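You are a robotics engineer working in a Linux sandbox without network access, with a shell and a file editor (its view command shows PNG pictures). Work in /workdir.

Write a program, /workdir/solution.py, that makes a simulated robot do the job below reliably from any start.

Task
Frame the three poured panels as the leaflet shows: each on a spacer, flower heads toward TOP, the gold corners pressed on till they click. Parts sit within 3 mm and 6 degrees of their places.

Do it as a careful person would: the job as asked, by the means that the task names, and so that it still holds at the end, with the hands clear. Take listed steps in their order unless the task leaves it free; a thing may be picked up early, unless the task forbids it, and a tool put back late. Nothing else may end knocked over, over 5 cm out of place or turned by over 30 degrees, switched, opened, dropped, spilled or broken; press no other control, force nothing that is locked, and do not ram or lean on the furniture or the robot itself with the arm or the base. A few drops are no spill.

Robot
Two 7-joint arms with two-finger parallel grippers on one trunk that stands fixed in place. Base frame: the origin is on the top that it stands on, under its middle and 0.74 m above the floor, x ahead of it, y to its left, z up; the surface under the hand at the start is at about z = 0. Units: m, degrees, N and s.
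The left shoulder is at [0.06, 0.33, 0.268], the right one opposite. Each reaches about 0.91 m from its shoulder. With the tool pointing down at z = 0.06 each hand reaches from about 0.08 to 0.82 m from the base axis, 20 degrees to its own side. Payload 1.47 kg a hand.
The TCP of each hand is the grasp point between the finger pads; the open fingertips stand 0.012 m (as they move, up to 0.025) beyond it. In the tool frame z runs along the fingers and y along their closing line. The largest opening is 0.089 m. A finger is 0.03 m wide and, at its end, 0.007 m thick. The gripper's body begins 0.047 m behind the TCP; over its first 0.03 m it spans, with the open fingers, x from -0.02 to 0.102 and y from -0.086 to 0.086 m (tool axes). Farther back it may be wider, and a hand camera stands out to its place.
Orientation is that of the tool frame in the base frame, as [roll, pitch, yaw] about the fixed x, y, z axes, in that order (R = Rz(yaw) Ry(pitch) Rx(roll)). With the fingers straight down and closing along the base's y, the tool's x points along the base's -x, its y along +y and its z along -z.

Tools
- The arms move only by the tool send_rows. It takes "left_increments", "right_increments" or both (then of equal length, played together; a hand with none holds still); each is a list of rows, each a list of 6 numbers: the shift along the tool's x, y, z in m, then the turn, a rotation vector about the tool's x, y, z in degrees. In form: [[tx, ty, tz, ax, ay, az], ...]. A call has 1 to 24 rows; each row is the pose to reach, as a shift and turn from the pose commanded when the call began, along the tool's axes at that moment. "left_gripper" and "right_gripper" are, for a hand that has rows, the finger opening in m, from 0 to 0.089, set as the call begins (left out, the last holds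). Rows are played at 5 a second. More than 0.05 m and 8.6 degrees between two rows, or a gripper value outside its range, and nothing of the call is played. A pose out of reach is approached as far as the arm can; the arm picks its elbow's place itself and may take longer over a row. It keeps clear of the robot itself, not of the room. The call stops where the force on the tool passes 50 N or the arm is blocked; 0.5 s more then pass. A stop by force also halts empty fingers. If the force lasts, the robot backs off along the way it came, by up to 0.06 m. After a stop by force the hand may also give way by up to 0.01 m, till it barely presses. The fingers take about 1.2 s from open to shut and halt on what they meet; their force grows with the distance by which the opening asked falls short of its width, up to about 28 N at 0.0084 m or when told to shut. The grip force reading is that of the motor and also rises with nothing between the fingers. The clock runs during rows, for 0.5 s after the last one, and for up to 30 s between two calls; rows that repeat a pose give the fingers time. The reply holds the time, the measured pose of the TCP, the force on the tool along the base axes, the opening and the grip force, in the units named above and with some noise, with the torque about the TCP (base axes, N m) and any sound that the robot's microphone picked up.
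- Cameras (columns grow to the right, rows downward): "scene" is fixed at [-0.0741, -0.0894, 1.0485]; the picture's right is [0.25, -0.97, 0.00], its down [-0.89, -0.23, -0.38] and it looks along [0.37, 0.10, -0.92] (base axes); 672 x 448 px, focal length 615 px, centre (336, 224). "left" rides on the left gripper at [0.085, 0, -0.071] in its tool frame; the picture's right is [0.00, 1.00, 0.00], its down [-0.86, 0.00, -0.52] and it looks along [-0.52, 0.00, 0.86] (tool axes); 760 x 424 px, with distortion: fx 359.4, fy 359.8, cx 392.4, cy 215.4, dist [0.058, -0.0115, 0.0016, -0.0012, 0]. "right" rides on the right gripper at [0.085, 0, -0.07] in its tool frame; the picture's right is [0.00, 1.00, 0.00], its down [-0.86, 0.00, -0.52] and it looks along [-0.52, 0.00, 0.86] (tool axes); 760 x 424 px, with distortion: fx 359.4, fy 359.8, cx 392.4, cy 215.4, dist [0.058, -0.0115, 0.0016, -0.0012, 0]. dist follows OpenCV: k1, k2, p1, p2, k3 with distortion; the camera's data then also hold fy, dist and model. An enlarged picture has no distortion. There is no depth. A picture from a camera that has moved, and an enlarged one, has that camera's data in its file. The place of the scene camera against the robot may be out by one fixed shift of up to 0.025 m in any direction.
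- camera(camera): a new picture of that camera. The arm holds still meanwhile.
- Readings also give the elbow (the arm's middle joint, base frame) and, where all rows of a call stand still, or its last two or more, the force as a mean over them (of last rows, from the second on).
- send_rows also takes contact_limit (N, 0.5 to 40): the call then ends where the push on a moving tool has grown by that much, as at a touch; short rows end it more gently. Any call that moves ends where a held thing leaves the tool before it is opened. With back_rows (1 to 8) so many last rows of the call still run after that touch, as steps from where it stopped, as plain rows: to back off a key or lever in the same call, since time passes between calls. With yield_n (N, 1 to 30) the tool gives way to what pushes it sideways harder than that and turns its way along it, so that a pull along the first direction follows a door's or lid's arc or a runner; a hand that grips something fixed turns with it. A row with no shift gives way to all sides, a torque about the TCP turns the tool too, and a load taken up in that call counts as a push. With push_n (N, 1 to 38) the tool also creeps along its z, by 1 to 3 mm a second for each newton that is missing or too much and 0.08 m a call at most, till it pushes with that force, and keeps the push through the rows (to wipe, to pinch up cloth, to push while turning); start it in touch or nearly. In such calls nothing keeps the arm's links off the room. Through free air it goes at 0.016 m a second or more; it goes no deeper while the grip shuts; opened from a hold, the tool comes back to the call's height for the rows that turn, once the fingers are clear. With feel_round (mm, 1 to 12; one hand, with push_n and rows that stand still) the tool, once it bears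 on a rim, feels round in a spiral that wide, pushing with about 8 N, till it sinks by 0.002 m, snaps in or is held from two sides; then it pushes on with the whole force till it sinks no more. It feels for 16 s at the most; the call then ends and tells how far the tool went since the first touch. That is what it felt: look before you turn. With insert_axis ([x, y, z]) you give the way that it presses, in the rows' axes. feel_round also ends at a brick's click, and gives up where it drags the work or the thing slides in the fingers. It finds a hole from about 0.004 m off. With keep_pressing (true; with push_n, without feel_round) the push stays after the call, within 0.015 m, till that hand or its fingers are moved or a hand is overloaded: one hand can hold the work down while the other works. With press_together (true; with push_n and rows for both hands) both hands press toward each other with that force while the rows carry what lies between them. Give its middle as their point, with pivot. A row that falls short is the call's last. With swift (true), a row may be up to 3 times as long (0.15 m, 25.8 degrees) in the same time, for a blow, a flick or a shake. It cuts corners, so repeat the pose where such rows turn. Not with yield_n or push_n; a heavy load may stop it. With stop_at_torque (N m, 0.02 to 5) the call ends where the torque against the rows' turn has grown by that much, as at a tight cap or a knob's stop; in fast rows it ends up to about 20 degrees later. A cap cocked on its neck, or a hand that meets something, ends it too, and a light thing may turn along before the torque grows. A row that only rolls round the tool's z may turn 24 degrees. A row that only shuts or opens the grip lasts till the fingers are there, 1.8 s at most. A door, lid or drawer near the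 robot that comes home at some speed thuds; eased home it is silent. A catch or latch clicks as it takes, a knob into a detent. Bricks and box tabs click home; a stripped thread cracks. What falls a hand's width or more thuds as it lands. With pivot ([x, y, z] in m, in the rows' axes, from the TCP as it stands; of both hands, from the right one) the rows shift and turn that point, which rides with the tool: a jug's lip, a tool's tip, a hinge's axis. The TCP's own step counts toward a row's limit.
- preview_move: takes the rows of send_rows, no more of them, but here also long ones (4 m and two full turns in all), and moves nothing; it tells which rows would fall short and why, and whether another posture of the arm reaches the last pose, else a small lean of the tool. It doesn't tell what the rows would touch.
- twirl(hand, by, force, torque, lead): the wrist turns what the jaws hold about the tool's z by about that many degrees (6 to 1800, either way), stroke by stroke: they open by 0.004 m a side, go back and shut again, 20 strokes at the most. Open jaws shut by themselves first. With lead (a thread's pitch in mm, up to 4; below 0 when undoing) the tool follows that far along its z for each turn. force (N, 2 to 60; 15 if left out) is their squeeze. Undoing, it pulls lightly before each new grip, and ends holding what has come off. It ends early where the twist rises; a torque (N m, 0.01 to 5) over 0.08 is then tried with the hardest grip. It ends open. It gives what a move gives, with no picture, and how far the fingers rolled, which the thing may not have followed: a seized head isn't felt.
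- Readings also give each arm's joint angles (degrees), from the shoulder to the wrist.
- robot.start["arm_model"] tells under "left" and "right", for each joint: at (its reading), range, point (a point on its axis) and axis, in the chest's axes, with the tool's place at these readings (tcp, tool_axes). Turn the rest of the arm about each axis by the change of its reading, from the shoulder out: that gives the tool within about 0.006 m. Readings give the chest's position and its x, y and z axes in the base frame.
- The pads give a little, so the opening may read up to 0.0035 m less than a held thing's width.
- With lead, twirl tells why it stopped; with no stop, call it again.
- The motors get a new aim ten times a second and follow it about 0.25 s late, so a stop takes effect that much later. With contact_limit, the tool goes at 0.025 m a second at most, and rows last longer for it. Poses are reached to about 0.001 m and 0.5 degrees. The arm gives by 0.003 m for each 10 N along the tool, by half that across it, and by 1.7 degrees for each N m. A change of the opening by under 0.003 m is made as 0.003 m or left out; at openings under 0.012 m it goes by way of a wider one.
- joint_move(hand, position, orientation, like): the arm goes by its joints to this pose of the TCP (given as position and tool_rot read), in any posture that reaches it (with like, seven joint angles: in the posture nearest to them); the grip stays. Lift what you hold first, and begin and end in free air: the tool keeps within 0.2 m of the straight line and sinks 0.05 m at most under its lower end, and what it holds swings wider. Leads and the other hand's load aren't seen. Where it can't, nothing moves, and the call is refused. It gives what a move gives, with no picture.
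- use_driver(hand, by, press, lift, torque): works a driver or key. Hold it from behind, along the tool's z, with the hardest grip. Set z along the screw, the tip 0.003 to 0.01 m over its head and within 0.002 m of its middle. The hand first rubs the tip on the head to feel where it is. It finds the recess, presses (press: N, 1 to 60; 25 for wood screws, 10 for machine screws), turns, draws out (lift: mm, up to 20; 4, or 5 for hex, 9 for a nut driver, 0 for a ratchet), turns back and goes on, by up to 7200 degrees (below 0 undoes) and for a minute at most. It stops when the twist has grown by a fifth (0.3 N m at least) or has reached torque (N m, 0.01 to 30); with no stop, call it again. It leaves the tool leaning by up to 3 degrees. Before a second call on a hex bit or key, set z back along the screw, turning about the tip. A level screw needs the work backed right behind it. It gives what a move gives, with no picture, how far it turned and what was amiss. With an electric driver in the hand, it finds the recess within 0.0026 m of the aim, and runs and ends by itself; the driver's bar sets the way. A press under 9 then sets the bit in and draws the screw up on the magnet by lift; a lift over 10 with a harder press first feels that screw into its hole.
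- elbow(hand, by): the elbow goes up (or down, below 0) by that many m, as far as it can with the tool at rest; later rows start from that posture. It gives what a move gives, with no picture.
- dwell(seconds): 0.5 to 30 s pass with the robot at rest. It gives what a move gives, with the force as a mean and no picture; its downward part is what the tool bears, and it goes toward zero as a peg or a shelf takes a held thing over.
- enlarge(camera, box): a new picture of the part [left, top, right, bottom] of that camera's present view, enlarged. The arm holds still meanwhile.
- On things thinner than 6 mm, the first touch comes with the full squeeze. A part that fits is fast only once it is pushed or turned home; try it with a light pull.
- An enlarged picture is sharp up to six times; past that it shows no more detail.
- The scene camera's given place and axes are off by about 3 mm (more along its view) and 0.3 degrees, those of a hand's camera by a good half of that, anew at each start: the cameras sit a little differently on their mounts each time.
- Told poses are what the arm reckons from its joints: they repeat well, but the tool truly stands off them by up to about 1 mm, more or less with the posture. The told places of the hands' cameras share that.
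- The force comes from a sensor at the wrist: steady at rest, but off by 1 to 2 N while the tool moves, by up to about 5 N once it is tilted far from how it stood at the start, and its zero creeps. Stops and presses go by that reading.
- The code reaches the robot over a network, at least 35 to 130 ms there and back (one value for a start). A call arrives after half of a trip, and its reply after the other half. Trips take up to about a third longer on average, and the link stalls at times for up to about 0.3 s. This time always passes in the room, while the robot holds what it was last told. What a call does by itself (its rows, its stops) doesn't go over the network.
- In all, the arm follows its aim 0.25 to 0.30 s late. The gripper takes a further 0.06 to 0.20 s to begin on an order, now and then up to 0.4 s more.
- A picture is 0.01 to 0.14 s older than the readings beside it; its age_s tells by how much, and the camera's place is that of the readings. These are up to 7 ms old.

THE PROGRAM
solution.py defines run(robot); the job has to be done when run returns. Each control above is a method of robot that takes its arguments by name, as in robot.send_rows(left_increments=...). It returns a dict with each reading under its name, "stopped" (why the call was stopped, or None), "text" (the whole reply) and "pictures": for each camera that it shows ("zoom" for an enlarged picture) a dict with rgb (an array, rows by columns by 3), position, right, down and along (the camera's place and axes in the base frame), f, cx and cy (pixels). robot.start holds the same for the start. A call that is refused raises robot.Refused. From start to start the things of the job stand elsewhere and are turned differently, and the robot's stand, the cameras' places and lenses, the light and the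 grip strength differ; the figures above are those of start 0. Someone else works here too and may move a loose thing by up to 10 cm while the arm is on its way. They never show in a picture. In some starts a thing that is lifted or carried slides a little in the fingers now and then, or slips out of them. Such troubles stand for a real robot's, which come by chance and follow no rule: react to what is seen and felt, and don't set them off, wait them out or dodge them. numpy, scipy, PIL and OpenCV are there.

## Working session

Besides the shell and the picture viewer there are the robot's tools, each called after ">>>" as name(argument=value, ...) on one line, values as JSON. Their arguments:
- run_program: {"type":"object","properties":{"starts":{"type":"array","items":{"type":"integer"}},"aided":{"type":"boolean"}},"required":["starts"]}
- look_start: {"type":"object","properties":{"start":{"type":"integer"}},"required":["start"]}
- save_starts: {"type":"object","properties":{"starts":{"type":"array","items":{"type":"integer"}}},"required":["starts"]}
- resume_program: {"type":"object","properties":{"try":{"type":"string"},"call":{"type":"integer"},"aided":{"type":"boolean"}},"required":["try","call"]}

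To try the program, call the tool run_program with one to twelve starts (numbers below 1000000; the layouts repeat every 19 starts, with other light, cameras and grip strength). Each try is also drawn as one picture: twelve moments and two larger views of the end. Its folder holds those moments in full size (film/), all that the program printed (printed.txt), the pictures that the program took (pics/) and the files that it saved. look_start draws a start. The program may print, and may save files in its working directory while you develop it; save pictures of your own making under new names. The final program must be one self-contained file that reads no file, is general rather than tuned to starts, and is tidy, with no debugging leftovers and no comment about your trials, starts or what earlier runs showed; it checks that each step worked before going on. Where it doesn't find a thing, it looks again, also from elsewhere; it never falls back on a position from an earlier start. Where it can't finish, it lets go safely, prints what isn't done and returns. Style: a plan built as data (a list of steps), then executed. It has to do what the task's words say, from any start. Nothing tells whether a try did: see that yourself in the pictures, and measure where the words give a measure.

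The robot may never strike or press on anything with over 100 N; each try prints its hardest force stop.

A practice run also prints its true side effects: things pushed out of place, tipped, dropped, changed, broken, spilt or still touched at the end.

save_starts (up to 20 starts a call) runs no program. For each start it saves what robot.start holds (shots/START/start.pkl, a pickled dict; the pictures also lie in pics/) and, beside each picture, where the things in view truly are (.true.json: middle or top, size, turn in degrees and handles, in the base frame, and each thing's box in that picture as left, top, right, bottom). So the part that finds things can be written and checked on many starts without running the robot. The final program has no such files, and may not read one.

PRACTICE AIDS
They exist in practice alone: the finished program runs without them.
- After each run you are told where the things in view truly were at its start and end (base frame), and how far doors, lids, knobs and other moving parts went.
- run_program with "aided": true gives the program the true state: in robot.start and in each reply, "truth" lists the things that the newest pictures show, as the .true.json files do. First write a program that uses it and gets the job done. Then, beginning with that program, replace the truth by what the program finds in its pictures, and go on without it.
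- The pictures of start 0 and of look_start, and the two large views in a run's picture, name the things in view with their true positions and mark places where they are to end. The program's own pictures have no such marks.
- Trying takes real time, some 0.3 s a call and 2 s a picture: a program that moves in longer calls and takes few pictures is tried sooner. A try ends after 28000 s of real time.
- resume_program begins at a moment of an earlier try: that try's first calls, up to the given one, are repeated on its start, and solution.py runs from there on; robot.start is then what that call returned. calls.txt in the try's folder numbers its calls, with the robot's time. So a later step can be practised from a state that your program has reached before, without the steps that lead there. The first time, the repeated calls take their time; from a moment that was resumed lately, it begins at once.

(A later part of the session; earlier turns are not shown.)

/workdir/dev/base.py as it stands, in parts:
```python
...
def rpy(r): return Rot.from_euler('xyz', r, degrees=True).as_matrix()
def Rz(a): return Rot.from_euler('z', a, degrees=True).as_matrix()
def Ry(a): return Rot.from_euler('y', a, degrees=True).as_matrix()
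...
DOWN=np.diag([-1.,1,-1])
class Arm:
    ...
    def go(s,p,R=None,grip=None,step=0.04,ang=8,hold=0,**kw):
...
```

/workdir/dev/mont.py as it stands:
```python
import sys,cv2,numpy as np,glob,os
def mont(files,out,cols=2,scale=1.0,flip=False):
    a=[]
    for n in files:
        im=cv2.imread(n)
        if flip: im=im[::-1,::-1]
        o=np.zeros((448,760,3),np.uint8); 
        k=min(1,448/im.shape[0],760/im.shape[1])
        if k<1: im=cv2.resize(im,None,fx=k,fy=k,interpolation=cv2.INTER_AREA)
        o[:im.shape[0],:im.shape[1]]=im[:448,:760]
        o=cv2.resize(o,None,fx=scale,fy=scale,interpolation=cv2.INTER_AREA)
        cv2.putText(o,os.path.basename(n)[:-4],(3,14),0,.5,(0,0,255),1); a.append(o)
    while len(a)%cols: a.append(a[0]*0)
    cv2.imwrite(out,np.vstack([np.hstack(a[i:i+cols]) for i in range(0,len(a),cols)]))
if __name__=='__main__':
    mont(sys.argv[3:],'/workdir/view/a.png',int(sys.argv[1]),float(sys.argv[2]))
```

View /workdir/view/a.png

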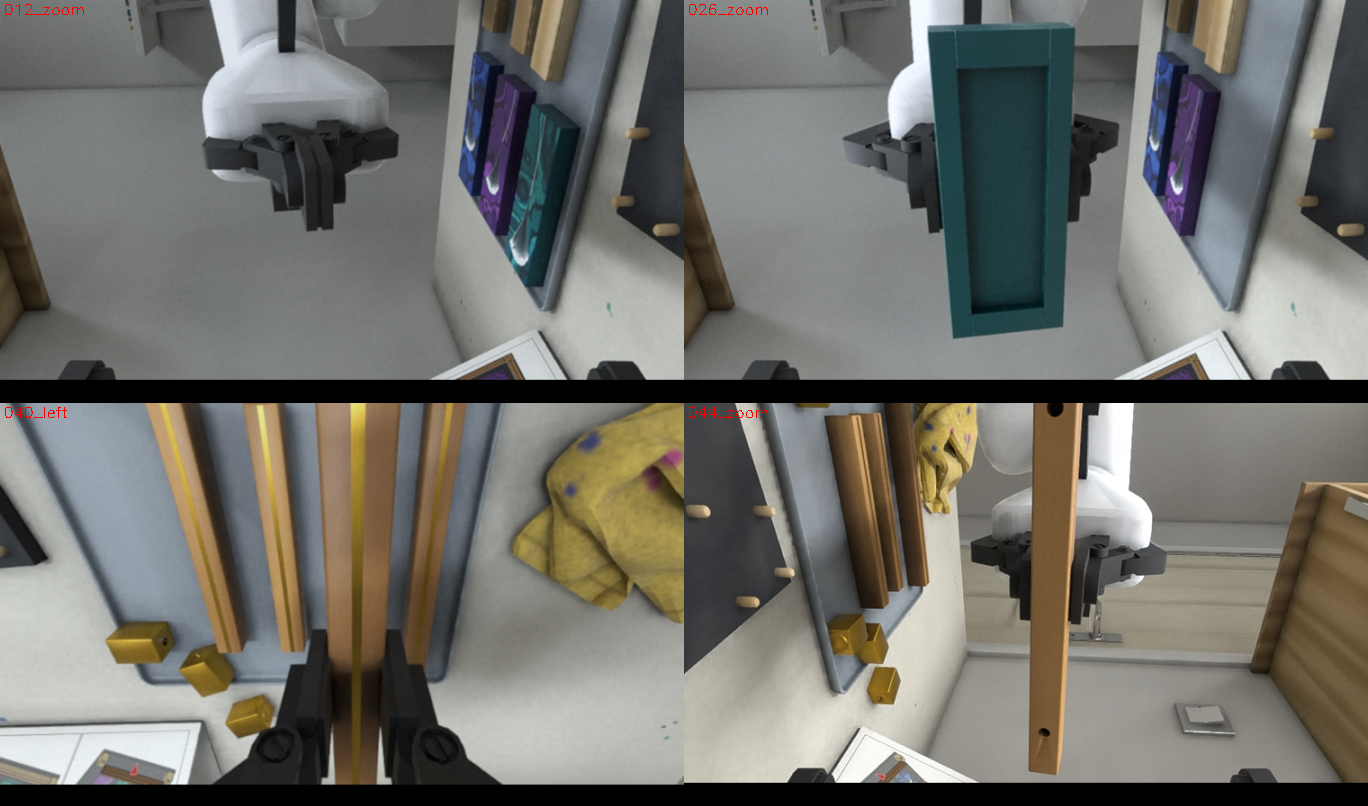

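```bash
cd /workdir; cat > dev/util.py <<'EOF'
import json,cv2,numpy as np,glob,os
def load(path):
    d=json.load(open(path[:-4]+'.json'))
    for k in ('position','right','down','along','dist'):
        if k in d: d[k]=np.array(d[k],float)
    d['rgb']=cv2.imread(path)[:,:,::-1].copy()
    return d
EOF
cat > dev/pegfit.py <<'EOF'
import sys; sys.path.insert(0,'dev')
from util import *; from base import *
from scipy.optimize import least_squares
from scipy import ndimage as ndi
files=['runs/003_start8/pics/013_right.png','runs/003_start8/pics/015_right.png','runs/005_start8/pics/070_right.png','runs/005_start8/pics/071_zoom.png','runs/005_start8/pics/027_left.png','runs/005_start8/pics/047_left.png','runs/004_start8/pics/025_left.png','runs/005_start8/pics/028_zoom.png']
def project(p,P,dx=np.zeros(6)):
    A=np.array([p['right'],p['down'],p['along']])
    c=(P-p['position'])@A.T
    c=Rot.from_rotvec(dx[3:]).apply(c-dx[:3])
    x,y=c[:,0]/c[:,2],c[:,1]/c[:,2]
    if 'dist' in p:
        k1,k2,p1,p2,k3=p['dist']; r2=x*x+y*y; k=1+k1*r2+k2*r2*r2
        x,y=x*k+2*p1*x*y+p2*(r2+2*x*x),y*k+p1*(r2+2*y*y)+2*p2*x*y
    return np.c_[p['cx']+p['f']*x,p['cy']+p.get('fy',p['f'])*y]
def pegs(a):
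    o=[]
    for sx in(-1,1):
        for sy in(-1,1):
            o+=[(sx*a[0],sy*a[1]),(sx*a[2],sy*a[1]),(sx*a[0],sy*a[3]),(sx*a[4],sy*a[5])]
    o+=[(0,a[5]),(0,-a[5])]
    return np.array(o)
def world(a,b,z=0.0173): return np.c_[pegs(a)@Rz(b[2])[:2,:2].T+b[:2],np.full(18,z)]
a0=np.array([.124,.095,.081,.055,.07,.04]); b0=np.array([.232,.013,-85])
obs=[]
for f in files:
    p=load(f); im=p['rgb'].astype(float); w=im[:,:,0]-im[:,:,2]; g=im[:,:,0]
    m=(g>np.percentile(g,10)+35)&(w>3)
    lab,n=ndi.label(m); c=np.array(ndi.center_of_mass(m,lab,range(1,n+1)))[:,::-1]; ar=ndi.sum(m,lab,range(1,n+1))
    c=c[(ar>30)&(ar<900)]
    uv=project(p,world(a0,b0)); d=np.linalg.norm(uv[:,None]-c[None],axis=2)
    ok=d.min(1)<14; obs.append((p,np.where(ok)[0],c[d.argmin(1)[ok]],'left' in f or '028' in f)); print(f,ok.sum())
def res(x): return np.concatenate([(project(p,world(x[:6],x[6:9]),x[15:21] if l else x[9:15])[i]-c).ravel() for p,i,c,l in obs]+[x[9:12]/.002*.3,x[12:15]/.003*.3,x[15:18]/.002*.3,x[18:21]/.003*.3])
r=least_squares(res,np.r_[a0,b0,np.zeros(12)],loss='soft_l1',f_scale=.5,x_scale='jac')
print(r.x[:6]*1000,r.x[6:9],r.x[9:]*1000,np.median(np.abs(r.fun)),np.percentile(np.abs(r.fun),90))
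EOF
python3 dev/pegfit.py
```

```text
runs/003_start8/pics/013_right.png 18
runs/003_start8/pics/015_right.png 16
runs/005_start8/pics/070_right.png 14
runs/005_start8/pics/071_zoom.png 16
runs/005_start8/pics/027_left.png 17
runs/005_start8/pics/047_left.png 17
runs/004_start8/pics/025_left.png 12
runs/005_start8/pics/028_zoom.png 15
[123.3993  95.2521  79.8472  55.1429  70.7857  39.892 ] [  0.2317   0.0128 -85.3115] [-0.5318  1.408   1.8293 -4.7739  0.7352 -0.8138 -1.2111  0.0219  2.1654 -1.3169  4.0759 -4.0258] 0.5341395950115668 1.7525984464625983
```

```bash
cd /workdir; cat > dev/t1.py <<'EOF'
import sys; sys.path.insert(0,'dev')
from util import *
np.set_printoptions(precision=3,suppress=True)
def ray(p,u,v): return p['right']*(u-p['cx'])/p['f']+p['down']*(v-p['cy'])/p['f']+p['along']
def hit(p,u,v,ax,val):
    d=ray(p,u,v); return p['position']+d*(val-p['position'][ax])/d[ax]
def tri(obs):
    A=np.zeros((3,3));b=np.zeros(3)
    for p,u,v,off in obs:
        d=ray(p,u,v); d/=np.linalg.norm(d); M=np.eye(3)-np.outer(d,d); A+=M; b+=M@(p['position']+off)
    return np.linalg.solve(A,b)
p=load('runs/006_start8/pics/044_zoom.png')
f=lambda u,v:((u-684)/.9,(v-403)/.9)
w=hit(p,*f(968,655),2,0); print('table back corner',w, hit(p,*f(920,730),2,0))
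c=hit(p,*f(1253,668),0,0.71); print('cab back',c); print('cab front',hit(p,*f(1300,484),2,c[2]))
c=hit(p,*f(1368,780),0,0.71); print('cab back',c)
S={s:load(f'shots/{s}/pics/000_scene.png') for s in range(19)}
print('wall',hit(S[8],145,243,2,0),hit(S[8],300,97,2,0),hit(S[17],545,297,2,0),hit(S[12],522,257,2,0))
for s,u,v in((12,485,127),(17,493,224),(12,205,44)):
    for z in (.55,.6,.65): print(s,hit(S[s],u,v,2,z))
o=np.zeros(3)
print('plate front R',tri([(S[0],320,363,o),(S[16],249,320,o),(S[10],265,331,o),(S[6],297-0,791-448,o)]))
print('plate front L',tri([(S[0],287,353,o),(S[16],221,313,o),(S[10],232,325,o),(S[6],266,785-448,o)]))
print('pivot',tri([(S[16],187,411,o),(S[10],217,420,o),(S[14],404,391,o),(S[1],1051-672,409,o)]))
for s,u,v in((3,1312-672,757-448),(7,795-672,746-448),(15,730-672,752-448)): print('foot',hit(S[s],u,v,2,0))
EOF
python3 dev/t1.py
cat dev/base.py > solution.py; cat >> solution.py <<'EOF'
def run(robot):
    L=Arm(robot,'left'); R=Arm(robot,'right')
    R.go([0.25,-0.5,0.2],DOWN); L.go([0.3,0.2,0.2],DOWN)
    for rows in ([[0,-0.2,0.1,0,0,-90],[0,-0.2,0.1,0,0,-180],[0,-0.2,0.1,0,0,-270]],[[0,0,0,0,0,-270]],[[0,0,0,0,0,60],[0,0,0,0,0,150]],[[0,-.3,.1,0,0,0],[0,-0.8,0.1,0,0,0],[0.2,-.2,.15,0,0,0],[0.27,-.2,.15,0,0,0]]):
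        r=robot.preview_move(left_increments=rows); print({k:v for k,v in r.items() if k not in('truth',)})
    def e(r): print(np.array(r['left_position'])*1000-L.p*1000, Rot.from_matrix(rpy(r['left_tool_rot'])@L.R.T).as_rotvec(degrees=True))
    e(L.go([0.3,0.05,0.1],Rz(70)@DOWN))
    e(robot.dwell(seconds=1))
    for d in ([.0005,0,0],[.0005,0,0],[-.0005,0,0],[-.0005,0,0],[0,.0003,0],[0,.0003,0],[0,-.0003,0],[0,0,-.01],[0,0,-.01],[0,0,.02],[0,0,-.02]):
        print(d,end=' '); e(L.go(L.p+d))
    for a in (.2,.2,-.2,-.2): print(a,end=' '); e(L.go(L.p,Rz(a)@L.R))
    robot.enlarge(camera='scene',box=[250,0,520,260])
EOF
```

```text
table back corner [0.698 0.75  0.   ] [0.639 0.4   0.   ]
cab back [0.71  0.769 0.609]
cab front [0.348 0.791 0.609]
cab back [0.71  0.43  0.673]
wall [0.712 0.21  0.   ] [ 0.726 -0.585  0.   ] [ 0.714 -0.853  0.   ] [ 0.718 -0.646  0.   ]
12 [ 0.466 -0.574  0.55 ]
12 [ 0.35  -0.641  0.6  ]
12 [ 0.234 -0.709  0.65 ]
17 [ 0.386 -0.834  0.55 ]
17 [ 0.351 -0.857  0.6  ]
17 [ 0.316 -0.88   0.65 ]
12 [0.468 0.873 0.55 ]
12 [0.352 0.698 0.6  ]
12 [0.236 0.523 0.65 ]
plate front R [ 0.079 -0.025  0.132]
plate front L [0.074 0.023 0.137]
pivot [-0.08   0.005  0.091]
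foot [-0.022 -0.023  0.   ]
foot [-0.001 -0.03   0.   ]
foot [-0.017 -0.019  0.   ]
```

>>> run_program(starts=[15], aided=true)

```text
start 15: the program ran to its end; ended at 21 s after 24 calls; force stops 0; side effects: none; picture: runs/007_start15/film.png
truly, at the start (base frame, m): backing board middle [0.323, -0.026, 0.012], turned -1.0 degrees; spacer block middle [0.237, -0.213, 0.011], turned -93.0 degrees; blue canvas panel middle [0.382, -0.39, 0.012], turned -93.0 degrees; spacer block middle [0.233, -0.298, 0.011], turned -93.0 degrees; teal canvas panel middle [0.39, -0.22, 0.012], turned -93.0 degrees; spacer block middle [0.229, -0.383, 0.011], turned -93.0 degrees; purple canvas panel middle [0.386, -0.305, 0.012], turned -93.0 degrees; long moulding middle [0.312, 0.425, 0.016], turned -180.0 degrees; long moulding middle [0.312, 0.377, 0.016], turned -180.0 degrees; short moulding middle [0.312, 0.329, 0.016], turned -180.0 degrees; short moulding middle [0.312, 0.281, 0.016], turned -180.0 degrees; corner block middle [0.485, 0.311, 0.012], turned -143.0 degrees; corner block middle [0.423, 0.304, 0.016], turned 86.0 degrees; corner block middle [0.304, 0.221, 0.016], turned -131.0 degrees; corner block middle [0.351, 0.213, 0.016], turned -25.0 degrees; triptych leaflet middle [0.594, 0.016, 0.133], turned -89.0 degrees
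truly, at the end (base frame, m): backing board middle [0.323, -0.026, 0.012], turned -1.0 degrees; spacer block middle [0.237, -0.213, 0.011], turned -93.0 degrees; blue canvas panel middle [0.382, -0.39, 0.012], turned -93.0 degrees; spacer block middle [0.233, -0.298, 0.011], turned -93.0 degrees; teal canvas panel middle [0.39, -0.22, 0.012], turned -93.0 degrees; spacer block middle [0.229, -0.383, 0.011], turned -93.0 degrees; purple canvas panel middle [0.386, -0.305, 0.012], turned -93.0 degrees; long moulding middle [0.312, 0.425, 0.016], turned -180.0 degrees; long moulding middle [0.312, 0.377, 0.016], turned -180.0 degrees; short moulding middle [0.312, 0.329, 0.016], turned -180.0 degrees; short moulding middle [0.312, 0.281, 0.016], turned -180.0 degrees; corner block middle [0.485, 0.311, 0.012], turned -143.0 degrees; corner block middle [0.423, 0.304, 0.016], turned 86.0 degrees; corner block middle [0.304, 0.221, 0.016], turned -131.0 degrees; corner block middle [0.351, 0.213, 0.016], turned -25.0 degrees; moulding tray middle [0.312, 0.325, 0.006], turned -90.0 degrees
{'stopped': None, 'text': 'every row is in reach', 'every row is in reach': '', 'pictures': {}}
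{'stopped': None, 'text': 'every row is in reach', 'every row is in reach': '', 'pictures': {}}
{'stopped': None, 'text': 'left hand would fall short: row 2 (row 2: joint 2, 7 at its end (1 is at the shoulder); short by 0.002 m and 52.0 degrees; another posture of the arm reaches the last pose)', 'left hand would fall short': 'row 2 (row 2: joint 2, 7 at its end (1 is at the shoulder); short by 0.002 m and 52.0 degrees; another posture of the arm reaches the last pose)', 'pictures': {}}
{'stopped': None, 'text': 'left hand would fall short: row 2, 3, 4 (row 2: the arm is stretched; short by 0.251 m and 0.0 degrees; no clear posture reaches the last pose from here)', 'left hand would fall short': 'row 2, 3, 4 (row 2: the arm is stretched; short by 0.251 m and 0.0 degrees; no clear posture reaches the last pose from here)', 'pictures': {}}
[-0.2 -0.4 -0.8] [ 0.094  -0.0341  0.1   ]
[-0.4  0.1  0. ] [-0.0686 -0.1879 -0.1   ]
[0.0005, 0, 0] [ 0.1 -0.4  0. ] [-0.0686 -0.1879 -0.1   ]
[0.0005, 0, 0] [ 0.3  0.6 -0.2] [-0.1625 -0.1536 -0.0998]
[-0.0005, 0, 0] [ 0.7  0.5 -0.2] [-0.0686 -0.1879 -0.1   ]
[-0.0005, 0, 0] [-0.7 -0.1 -0.2] [-0.0686 -0.1879 -0.1   ]
[0, 0.0003, 0] [-0.6 -0.4 -0.1] [-0.0686 -0.1879 -0.1   ]
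[0, 0.0003, 0] [ 0.2  0.4 -0.1] [-0.1625 -0.1536 -0.0998]
[0, -0.0003, 0] [ 0.1  0.6 -0.1] [-0.0686 -0.1879 -0.1   ]
[0, 0, -0.01] [-0.3 -0.2 -0. ] [-0.0342 -0.094  -0.    ]
[0, 0, -0.01] [-0.4  0.2 -0.6] [ 0.0939 -0.0343 -0.1   ]
[0, 0, 0.02] [-0.3  0.4 -0.6] [-0.0343 -0.0939 -0.1   ]
[0, 0, -0.02] [-0.7  0.2  0.2] [ 0.1282  0.0597 -0.0999]
0.2 [-0.3  0.1  0.4] [ 0.094  -0.0341 -0.3   ]
0.2 [-0.3  0.1  0.4] [ 0.0942 -0.0335 -0.    ]
-0.2 [-0.3  0.1  0.4] [ 0.0941 -0.0337  0.2   ]
-0.2 [-0.3  0.1  0.4] [ 0.0939 -0.0343 -0.1   ]
```

```bash
cd /workdir; cat dev/base.py > solution.py; cat >> solution.py <<'EOF'
LOG=[]
def shot(robot,A,tag):
    r=robot.camera(camera=A.h); p=r['pictures'][A.h]
    LOG.append(dict(tag=tag,hand=A.h,pic=p,reply={k:v for k,v in r.items() if k not in('pictures','text','truth')},last={k:v for k,v in A.last.items() if k.startswith(A.h)},truth=r.get('truth')))
    return r
def goto(A,p,psi,tilt=0,**kw):
    cur=getattr(A,'psi',0)
    n=int(np.ceil(abs(psi-cur)/120)) or 1; p0=A.p.copy()
    for k in range(1,n+1):
        A.go(p0+(np.array(p)-p0)*k/n,Rz(cur+(psi-cur)*k/n)@Ry(tilt)@DOWN,**kw)
    A.psi=psi
def run(robot):
    L=Arm(robot,'left'); R=Arm(robot,'right')
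    T={}
    def note(r):
        for t in r.get('truth') or []: T[(t['name'],round(t['centre'][0],2),round(t['centre'][1],2))]=t
    goto(L,[0.3,L.p[1],0.23],0); goto(L,[0.28,0.45,0.23],0); goto(R,[0.3,R.p[1],0.23],0)
    for y in (-0.55,-0.33,-0.11):
        goto(R,[0.345,y,0.24],0,31); note(shot(robot,R,'survey'))
    b=[t for t in T.values() if 'board' in t['name']][0]['centre']
    def calib(A,s):
        for psi in (45*s,135*s):
            c=np.array([b[0],b[1],0])+Rz(psi)@[-0.02,0,0.17]
            c[0]=min(c[0],0.36)
            goto(A,c,psi,12); shot(robot,A,'board')
        goto(A,[0.3,b[1],0.2],0)
    def hover(A,t,s,dz=0.095):
        yaw=t['yaw']+(90 if t['size'][1]>t['size'][0]+.005 else 0)
        psi=(yaw+90)%180-90
        if psi*s<-35: psi+=180*s
        off=0.04 if 'long' in t['name'] else 0
        c=np.array(t['centre'][:2]+[dz])+Rz(psi)@[-off,0,0]
        if c[0]>0.42 and abs(psi)>100: psi=0
        goto(A,c+[0,0,0.01],psi,grip=min(t['size'][:2])+0.02); shot(robot,A,'hover '+t['name'])
    calib(R,-1)
    for key in ('spacer','purple'):
        t=[t for t in T.values() if key in t['name']]
        if t: hover(R,t[0],-1)
    goto(R,[0.28,-0.55,0.23],0)
    for y in (0.55,0.33,0.11):
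        goto(L,[0.345,y,0.24],0,31); note(shot(robot,L,'survey'))
    calib(L,1)
    for t in [t for t in T.values() if 'long' in t['name']][:1]+[t for t in T.values() if 'corner' in t['name']][:4]: hover(L,t,1)
    pickle.dump(LOG,open('log.pkl','wb'))
EOF
```

```text
(no output)
```

>>> run_program(starts=[17], aided=true)

```text
start 17: the program ran to its end; ended at 51 s after 42 calls; force stops 1, the hardest at 55 N; side effects: none; picture: runs/008_start17/film.png
truly, at the start (base frame, m): backing board middle [0.308, -0.272, 0.012], turned -92.0 degrees; spacer block middle [0.21, -0.498, 0.011], turned -99.0 degrees; blue canvas panel middle [0.334, -0.69, 0.012], turned -99.0 degrees; spacer block middle [0.197, -0.582, 0.011], turned -99.0 degrees; teal canvas panel middle [0.362, -0.522, 0.012], turned -99.0 degrees; spacer block middle [0.183, -0.666, 0.011], turned -99.0 degrees; purple canvas panel middle [0.348, -0.606, 0.012], turned -99.0 degrees; long moulding middle [0.312, 0.125, 0.016], turned 180.0 degrees; long moulding middle [0.312, 0.077, 0.016], turned 180.0 degrees; short moulding middle [0.312, 0.029, 0.016], turned 180.0 degrees; short moulding middle [0.312, -0.019, 0.016], turned 180.0 degrees; corner block middle [0.37, -0.09, 0.016], turned -7.0 degrees; corner block middle [0.464, -0.085, 0.012], turned -40.0 degrees; corner block middle [0.48, -0.008, 0.012], turned 174.0 degrees; moulding tray middle [0.312, 0.025, 0.006], turned -90.0 degrees; triptych leaflet middle [0.576, -0.346, 0.133], turned -91.0 degrees
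truly, at the end (base frame, m): backing board middle [0.308, -0.272, 0.012], turned -92.0 degrees; spacer block middle [0.21, -0.498, 0.011], turned -99.0 degrees; blue canvas panel middle [0.334, -0.69, 0.012], turned -99.0 degrees; spacer block middle [0.197, -0.582, 0.011], turned -99.0 degrees; teal canvas panel middle [0.362, -0.522, 0.012], turned -99.0 degrees; spacer block middle [0.183, -0.666, 0.011], turned -99.0 degrees; purple canvas panel middle [0.348, -0.606, 0.012], turned -99.0 degrees; long moulding middle [0.312, 0.125, 0.016], turned 180.0 degrees; long moulding middle [0.312, 0.077, 0.016], turned 180.0 degrees; short moulding middle [0.312, 0.029, 0.016], turned 180.0 degrees; short moulding middle [0.312, -0.019, 0.016], turned 180.0 degrees; corner block middle [0.37, -0.09, 0.016], turned -7.0 degrees; moulding tray middle [0.312, 0.025, 0.006], turned -90.0 degrees; panel tray middle [0.281, -0.595, 0.006], turned -99.0 degrees; yellow t-shirt middle [0.265, 0.305, 0.022], its own corners (two of the hem, then the upper outer ends) [[0.316, 0.328, 0.003], [0.261, 0.299, 0.002], [0.233, 0.367, 0.001], [0.309, 0.19, 0.001]], the middle of its top edge [0.22, 0.27, 0.002], 22% lying open; triptych leaflet middle [0.603, -0.333, 0.133], turned -90.0 degrees
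STOP stopped in row 4 (right hand): the force on the tool passed its limit at 55 N (the readings are from after the stop); the commanded pose is now the measured one
```

```bash
cd /workdir; ls runs/008_start17; python3 dev/mont.py 4 0.5 $(ls runs/008_start17/pics/*.png | tail -n +4); python3 -c "
import pickle; L=pickle.load(open('runs/008_start17/log.pkl','rb')); print(L[0]['reply'], L[0]['last'], [t['name'] for t in L[0]['truth']])"
```

```text
calls.txt
film
film.png
log.pkl
pics
printed.txt
solution.py
{'stopped': None, 'taken': ''} {'right_position': [0.3446, -0.5511, 0.2402], 'right_tool_rot': [-179.5, -30.9, 179.7], 'right_ft_force': [-0.4, 0.4, -0.8], 'right_torque': [-0.03, 0.01, 0.02], 'right_grip_width': 0.0889, 'right_grasp_force': 0.1, 'right_joint angles': [-56.3, 0.7, 28.5, 114.2, -14.5, 92.9, 155.3], 'right_elbow': [0.108, -0.357, 0.5601], "right joints allow a turn about the tool's z of": [20.0, -330.0]} ['backing board', 'spacer block', 'blue canvas panel', 'spacer block', 'teal canvas panel', 'spacer block', 'purple canvas panel', 'long moulding', 'long moulding', 'short moulding', 'short moulding', 'corner block', 'corner block', 'corner block', 'panel tray', 'yellow t-shirt']
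```

View /workdir/view/a.png

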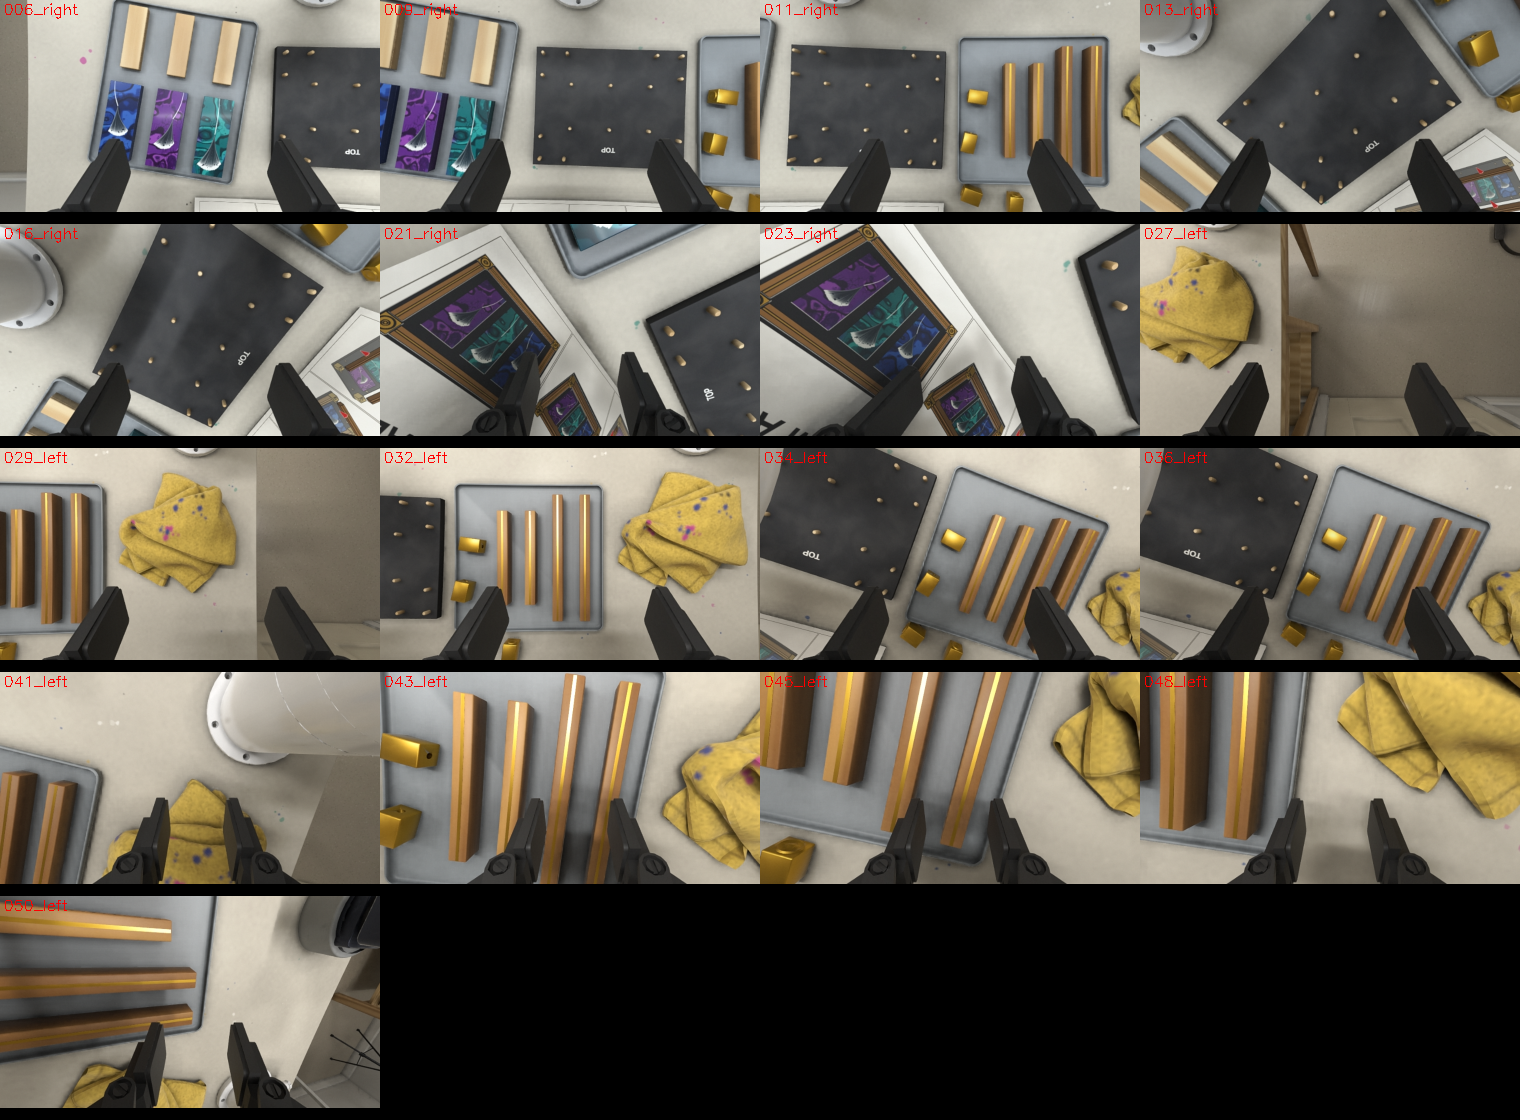

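```bash
cd /workdir; cat > dev/mot.py <<'EOF'
import numpy as np, cv2, pickle, time
from scipy.spatial.transform import Rotation
np.set_printoptions(precision=4, suppress=True, linewidth=160)
DOWN=np.diag([-1.,1,-1])
def frame(position=(0,0,0), yaw=0., pitch=0., roll=0.):
    m=np.eye(4); m[:3,:3]=Rotation.from_euler('xyz',[roll,pitch,yaw],degrees=True).as_matrix(); m[:3,3]=position; return m
FLIP=np.diag([-1.,1,-1,1])
def tool(q): return frame(q[:3],q[3],q[4])@FLIP
def wrap(a,period=360): return (a+period/2)%period-period/2
class Arm:
    def __init__(s,robot,side):
        s.robot,s.side=robot,side; s.sign=1 if side=='left' else -1
        s.shoulder=np.array([0.06,0.33*s.sign]); s.read(robot.start); s.aim=s.pose.copy()
    def read(s,r):
        s.reply=r; roll,pitch,yaw=r[s.side+'_tool_rot']
        s.pose=frame(r[s.side+'_position'],yaw,pitch,roll); s.wrist=r[s.side+'_joint angles'][6]; s.opening=r[s.side+'_grip_width']
    def bearing(s,p): return np.degrees(np.arctan2(p[1]-s.shoulder[1],p[0]-s.shoulder[0]))
    def here(s):
        m=s.aim@FLIP; yaw=np.degrees(np.arctan2(-m[0,1],m[1,1])); lean=np.degrees(np.arctan2(-m[2,0],m[2,2]))
        guess=s.bearing(m[:3,3])+180+s.sign*s.wrist
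        return np.r_[m[:3,3],guess+wrap(yaw-guess),lean]
    def unwound(s,q):
        q=np.array(q,float); mid=s.bearing(q)+180; q[3]=mid+wrap(q[3]-mid); return q
    def rows(s,qs):
        inv=np.linalg.inv(s.aim); out=[]
        for q in qs:
            m=inv@tool(q); out.append(np.r_[m[:3,3],Rotation.from_matrix(m[:3,:3]).as_rotvec(degrees=True)].tolist())
        return out
    def route(s,a,b):
        if abs(a[3]-b[3])<20: return [b]
        c,d=a.copy(),b.copy(); c[0]=np.clip(c[0],.28,.37); d[0]=np.clip(d[0],.28,.37); return [c,d,b]
    def dense(s,qs,step,turn):
        out=[];a=s.here()
        for b in qs:
            d=b-a; n=int(np.ceil(max(np.linalg.norm(d[:3])/step,np.hypot(d[3],d[4])/turn)-1e-3))
            out+=[a+d*k/n for k in range(1,n+1)]; a=b
        return out or [a]
    def reaches(s,qs):
        t=s.robot.preview_move(**{s.side+'_increments':s.rows(s.dense(qs,.3,80))})['text']
        if 'short' in t: print(s.side,qs[-1],t)
        return 'short' not in t
    def move(s,qs,grip=None,step=.045,**kw):
        qs=s.dense(qs,step,8)
        for k in range(0,len(qs),24):
            a={s.side+'_increments':s.rows(qs[k:k+24])}
            if grip is not None: a[s.side+'_gripper']=grip
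            s.read(s.robot.send_rows(**a,**kw)); s.aim=tool(qs[k:k+24][-1])
            e=np.linalg.inv(s.aim)@s.pose
            if s.reply['stopped'] or np.linalg.norm(e[:3,3])>.004 or np.abs(e[:3,:3]-np.eye(3)).max()>.035:
                print('OFF',s.side,e[:3,3],s.reply['text'].split('\n')[-1]); s.aim=s.pose.copy(); return False
        return True
    def travel(s,q,**kw):
        qs=s.route(s.here(),s.unwound(q))
        return s.reaches(qs) and s.move(qs,**kw)
EOF
cat dev/mot.py > solution.py; cat >> solution.py <<'EOF'
LOG=[]
def shot(robot,A,tag):
    r=robot.camera(camera=A.side); p=r['pictures'][A.side]
    LOG.append(dict(tag=tag,hand=A.side,pic=p,pose=A.pose,opening=A.opening,truth=r.get('truth')))
    return r
def run(robot):
    L=Arm(robot,'left'); R=Arm(robot,'right')
    T={}
    def note(r):
        for t in r.get('truth') or []: T[(t['name'],round(t['centre'][0],2),round(t['centre'][1],2))]=t
    def park(A): A.travel([0.28,0.58*A.sign,0.22,90*A.sign,0],grip=0.089)
    for A in (L,R):
        q=A.here(); q[0]=min(q[0],0.3); q[2]=0.22; A.move([q])
    park(L)
    def survey(A,ys):
        for y in ys:
            if A.travel([0.3,y+0.055*A.sign,0.26,90*A.sign,20]): note(shot(robot,A,'survey'))
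    survey(R,(-0.65,-0.47,-0.29,-0.11))
    b=[t for t in T.values() if 'board' in t['name']][0]['centre']
    def calib(A):
        for rel,lean in ((60,20),(180,20),(300,20)):
            psi=A.bearing(b)+rel
            c=frame([b[0],b[1],0],psi)@[0.06,0,0.18,1]
            if A.travel([min(c[0],.38),c[1],c[2],psi,lean]): shot(robot,A,'board')
    def hover(A,t,dz=0.105):
        yaw=t['yaw']+(90 if t['size'][1]>t['size'][0]+.005 else 0)
        psi=wrap(yaw,180)
        if abs(wrap(psi-A.bearing(t['centre'])))<10 and t['centre'][0]<0.42: psi+=180
        off=0.04 if 'long' in t['name'] else 0
        c=frame(t['centre'][:2]+[dz],psi)@[-off,0,0,1]
        if A.travel([*c[:3],psi,0],grip=min(t['size'][:2])+0.02): shot(robot,A,'hover '+t['name'])
    calib(R)
    for key in ('spacer','purple'):
        t=[t for t in T.values() if key in t['name']]
        if t: hover(R,t[0])
    park(R)
    survey(L,(0.43,0.25,0.07))
    if b[1]>-0.15: calib(L)
    for t in [t for t in T.values() if 'long' in t['name']][:1]+[t for t in T.values() if 'corner' in t['name']][:4]: hover(L,t)
    pickle.dump(LOG,open('log.pkl','wb'))
EOF
```

```text
(no output)
```

>>> run_program(starts=[17,12], aided=true)

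```text
start 17: the program crashed; ended at 7 s after 8 calls; force stops 0; side effects: none; picture: runs/009_start17/film.png
truly, at the start (base frame, m): backing board middle [0.308, -0.272, 0.012], turned -92.0 degrees; spacer block middle [0.21, -0.498, 0.011], turned -99.0 degrees; blue canvas panel middle [0.334, -0.69, 0.012], turned -99.0 degrees; spacer block middle [0.197, -0.582, 0.011], turned -99.0 degrees; teal canvas panel middle [0.362, -0.522, 0.012], turned -99.0 degrees; spacer block middle [0.183, -0.666, 0.011], turned -99.0 degrees; purple canvas panel middle [0.348, -0.606, 0.012], turned -99.0 degrees; long moulding middle [0.312, 0.125, 0.016], turned 180.0 degrees; long moulding middle [0.312, 0.077, 0.016], turned 180.0 degrees; short moulding middle [0.312, 0.029, 0.016], turned 180.0 degrees; short moulding middle [0.312, -0.019, 0.016], turned 180.0 degrees; corner block middle [0.37, -0.09, 0.016], turned -7.0 degrees; corner block middle [0.464, -0.085, 0.012], turned -40.0 degrees; corner block middle [0.48, -0.008, 0.012], turned 174.0 degrees; moulding tray middle [0.312, 0.025, 0.006], turned -90.0 degrees; triptych leaflet middle [0.576, -0.346, 0.133], turned -91.0 degrees
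truly, at the end (base frame, m): backing board middle [0.308, -0.272, 0.012], turned -92.0 degrees; spacer block middle [0.21, -0.498, 0.011], turned -99.0 degrees; blue canvas panel middle [0.334, -0.69, 0.012], turned -99.0 degrees; spacer block middle [0.197, -0.582, 0.011], turned -99.0 degrees; teal canvas panel middle [0.362, -0.522, 0.012], turned -99.0 degrees; spacer block middle [0.183, -0.666, 0.011], turned -99.0 degrees; purple canvas panel middle [0.348, -0.606, 0.012], turned -99.0 degrees; long moulding middle [0.312, 0.125, 0.016], turned 180.0 degrees; long moulding middle [0.312, 0.077, 0.016], turned 180.0 degrees; short moulding middle [0.312, 0.029, 0.016], turned 180.0 degrees; short moulding middle [0.312, -0.019, 0.016], turned 180.0 degrees; corner block middle [0.37, -0.09, 0.016], turned -7.0 degrees; corner block middle [0.464, -0.085, 0.012], turned -40.0 degrees; corner block middle [0.48, -0.008, 0.012], turned 174.0 degrees; panel tray middle [0.281, -0.595, 0.006], turned -99.0 degrees; yellow t-shirt middle [0.265, 0.305, 0.022], its own corners (two of the hem, then the upper outer ends) [[0.316, 0.328, 0.003], [0.261, 0.299, 0.002], [0.233, 0.367, 0.001], [0.309, 0.19, 0.001]], the middle of its top edge [0.22, 0.27, 0.002], 22% lying open
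right [  0.3    -0.705   0.26  270.     20.   ] right hand would fall short: row 4, 5 (row 4: joint 7 at its end (1 is at the shoulder); short by 0.002 m and 47.0 degrees; another posture of the arm reaches the last pose)
right [  0.3    -0.525   0.26  270.     20.   ] right hand would fall short: row 4, 5 (row 4: joint 1, 7 at its end (1 is at the shoulder); short by 0.007 m and 40.0 degrees; another posture of the arm reaches the last pose)
right [  0.3    -0.345   0.26  270.     20.   ] right hand would fall short: row 4, 5 (row 4: the arm would meet the robot's body; short by 0.014 m and 41.0 degrees; another posture of the arm reaches the last pose)
right [  0.3    -0.165   0.26  270.     20.   ] right hand would fall short: row 4, 5 (row 4: the arm would meet the robot's body; short by 0.03 m and 62.0 degrees; another posture of the arm reaches the last pose)
Traceback (most recent call last):
  File "solution.py", line 73, in run
    b=[t for t in T.values() if 'board' in t['name']][0]['centre']
      ~~~~~~~~~~~~~~~~~~~~~~~~~~~~~~~~~~~~~~~~~~~~~~~^^^
IndexError: list index out of range

start 12: the program crashed; ended at 7 s after 8 calls; force stops 0; side effects: none; picture: runs/009_start12/film.png
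truly, at the start (base frame, m): backing board middle [0.206, -0.094, 0.012], turned -86.0 degrees; spacer block middle [0.224, -0.321, 0.011], turned -90.0 degrees; blue canvas panel middle [0.376, -0.492, 0.012], turned -90.0 degrees; spacer block middle [0.224, -0.406, 0.011], turned -90.0 degrees; teal canvas panel middle [0.377, -0.322, 0.012], turned -90.0 degrees; spacer block middle [0.223, -0.491, 0.011], turned -90.0 degrees; purple canvas panel middle [0.377, -0.407, 0.012], turned -90.0 degrees; long moulding middle [0.312, 0.325, 0.016], turned -180.0 degrees; long moulding middle [0.312, 0.277, 0.016], turned -180.0 degrees; short moulding middle [0.312, 0.229, 0.016], turned -180.0 degrees; short moulding middle [0.312, 0.181, 0.016], turned -180.0 degrees; corner block middle [0.481, 0.242, 0.012], turned -12.0 degrees; corner block middle [0.332, 0.142, 0.016], turned -25.0 degrees; corner block middle [0.242, 0.117, 0.016], turned 75.0 degrees; corner block middle [0.402, 0.128, 0.021], turned -90.0 degrees; panel tray middle [0.309, -0.407, 0.006], turned -90.0 degrees
truly, at the end (base frame, m): backing board middle [0.206, -0.094, 0.012], turned -86.0 degrees; spacer block middle [0.224, -0.321, 0.011], turned -90.0 degrees; blue canvas panel middle [0.376, -0.492, 0.012], turned -90.0 degrees; spacer block middle [0.224, -0.406, 0.011], turned -90.0 degrees; teal canvas panel middle [0.377, -0.322, 0.012], turned -90.0 degrees; spacer block middle [0.223, -0.491, 0.011], turned -90.0 degrees; purple canvas panel middle [0.377, -0.407, 0.012], turned -90.0 degrees; long moulding middle [0.312, 0.325, 0.016], turned -180.0 degrees; long moulding middle [0.312, 0.277, 0.016], turned -180.0 degrees; short moulding middle [0.312, 0.229, 0.016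], turned -180.0 degrees; short moulding middle [0.312, 0.181, 0.016], turned -180.0 degrees; corner block middle [0.481, 0.242, 0.012], turned -12.0 degrees; corner block middle [0.332, 0.142, 0.016], turned -25.0 degrees; corner block middle [0.242, 0.117, 0.016], turned 75.0 degrees; corner block middle [0.402, 0.128, 0.021], turned -90.0 degrees; yellow t-shirt middle [0.265, 0.505, 0.022], its own corners (two of the hem, then the upper outer ends) [[0.315, 0.529, 0.003], [0.261, 0.499, 0.002], [0.232, 0.567, 0.001], [0.309, 0.39, 0.001]], the middle of its top edge [0.219, 0.47, 0.002], 22% lying open
right [  0.3    -0.705   0.26  270.     20.   ] right hand would fall short: row 3, 4 (row 3: joint 1, 7 at its end (1 is at the shoulder); short by 0.012 m and 44.0 degrees; another posture of the arm reaches the last pose)
right [  0.3    -0.525   0.26  270.     20.   ] right hand would fall short: row 3, 4 (row 3: the arm would meet the robot's body; short by 0.004 m and 40.0 degrees; another posture of the arm reaches the last pose)
right [  0.3    -0.345   0.26  270.     20.   ] right hand would fall short: row 3, 4 (row 3: the arm would meet the robot's body; short by 0.004 m and 56.0 degrees; another posture of the arm reaches the last pose)
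right [  0.3    -0.165   0.26  270.     20.   ] right hand would fall short: row 3, 4 (row 3: the arm would meet the robot's body; short by 0.019 m and 88.0 degrees; another posture of the arm reaches the last pose)
Traceback (most recent call last):
  File "solution.py", line 73, in run
    b=[t for t in T.values() if 'board' in t['name']][0]['centre']
      ~~~~~~~~~~~~~~~~~~~~~~~~~~~~~~~~~~~~~~~~~~~~~~~^^^
IndexError: list index out of range
```

```bash
cd /workdir; ls runs; python3 dev/mont.py 4 0.5 $(ls runs/010_start12/pics/*.png | tail -n +4)
```

```text
002_start1
003_start8
004_start8
005_start8
006_start8
007_start15
008_start17
009_start12
009_start17ls: cannot access 'runs/010_start12/pics/*.png': No such file or directory
Traceback (most recent call last):
  File "/workdir/dev/mont.py", line 16, in <module>
    mont(sys.argv[3:],'/workdir/view/a.png',int(sys.argv[1]),float(sys.argv[2]))
    ~~~~^^^^^^^^^^^^^^^^^^^^^^^^^^^^^^^^^^^^^^^^^^^^^^^^^^^^^^^^^^^^^^^^^^^^^^^^
  File "/workdir/dev/mont.py", line 14, in mont
    cv2.imwrite(out,np.vstack([np.hstack(a[i:i+cols]) for i in range(0,len(a),cols)]))
                    ~~~~~~~~~^^^^^^^^^^^^^^^^^^^^^^^^^^^^^^^^^^^^^^^^^^^^^^^^^^^^^^^^
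ValueError: need at least one array to concatenate
```

View /workdir/view/a.png

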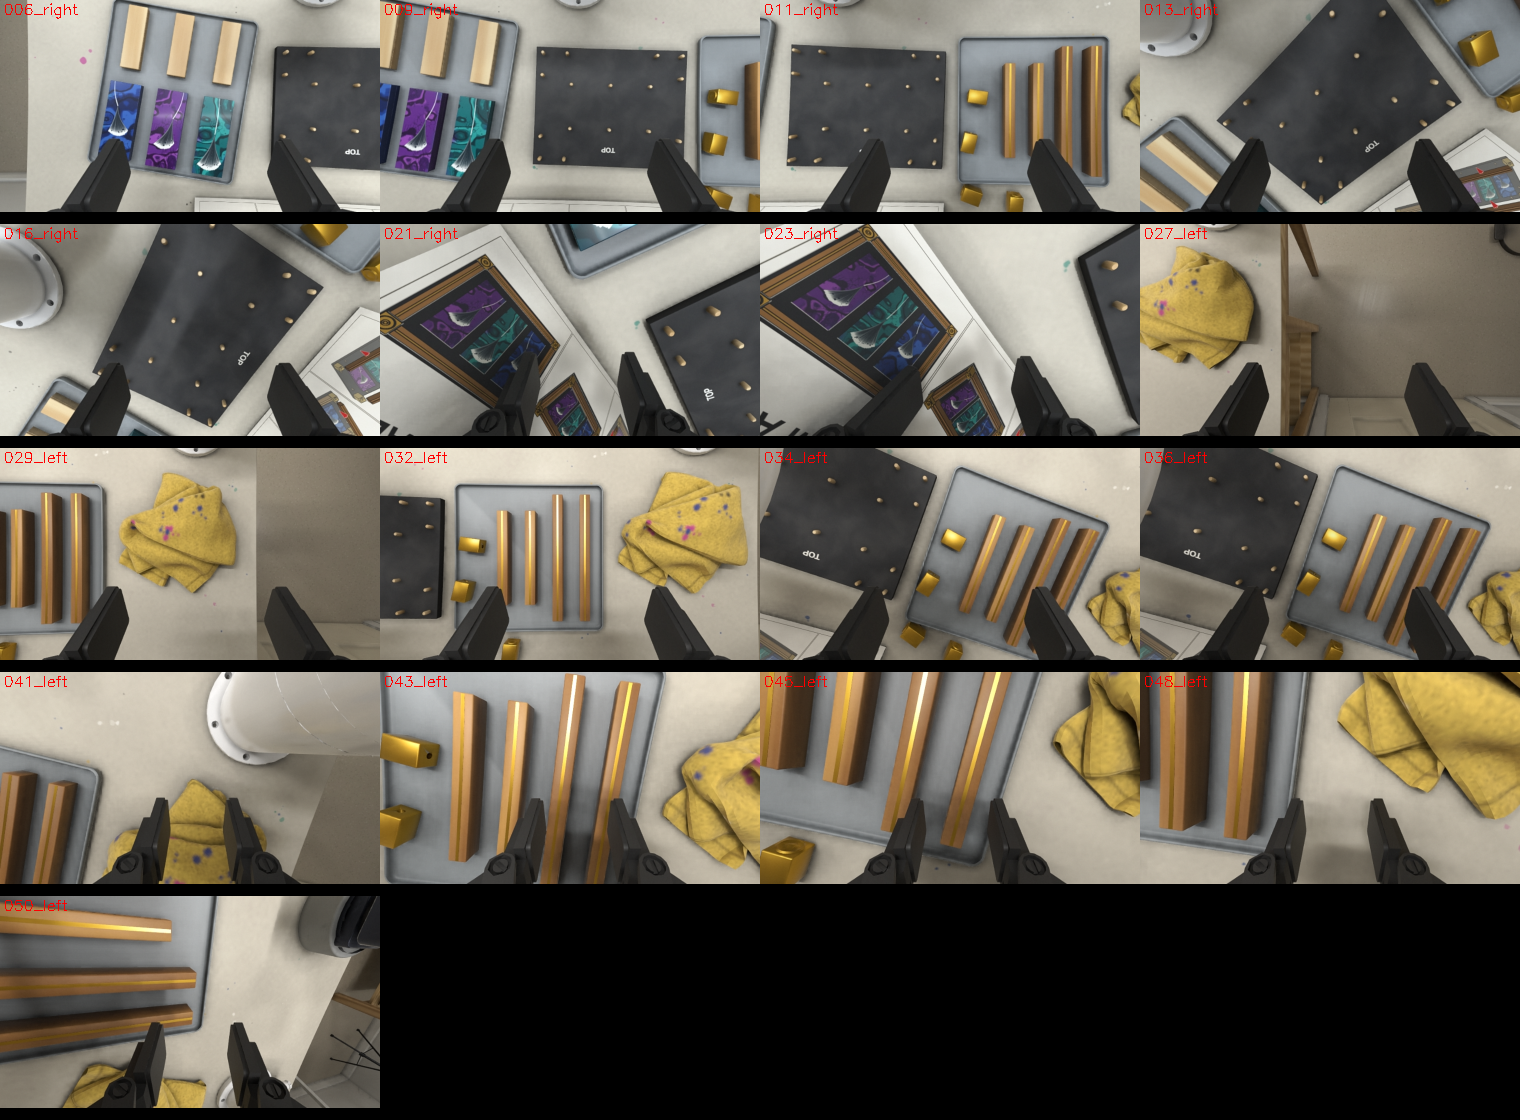

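```bash
cd /workdir; python3 - <<'EOF'
s=open('dev/mot.py').read()
old=s[s.index("    def rows"):s.index("    def route")]
new='''    def rows(s,qs):
        inv=np.linalg.inv(s.aim); out=[]; last=np.zeros(3)
        for q in qs:
            m=inv@tool(q); v=Rotation.from_matrix(m[:3,:3]).as_rotvec(degrees=True)
            w=v*(1-360/max(np.linalg.norm(v),1e-9))
            last=v if np.linalg.norm(v-last)<=np.linalg.norm(w-last) else w
            out.append(np.r_[m[:3,3],last].tolist())
        return out
'''
s2=s.replace(old,new).replace("s.dense(qs,.3,80)","s.dense(qs,.2,30)")
open('dev/mot.py','w').write(s2)
t=open('solution.py').read().replace(s,s2); open('solution.py','w').write(t)
EOF
```

```text
(no output)
```

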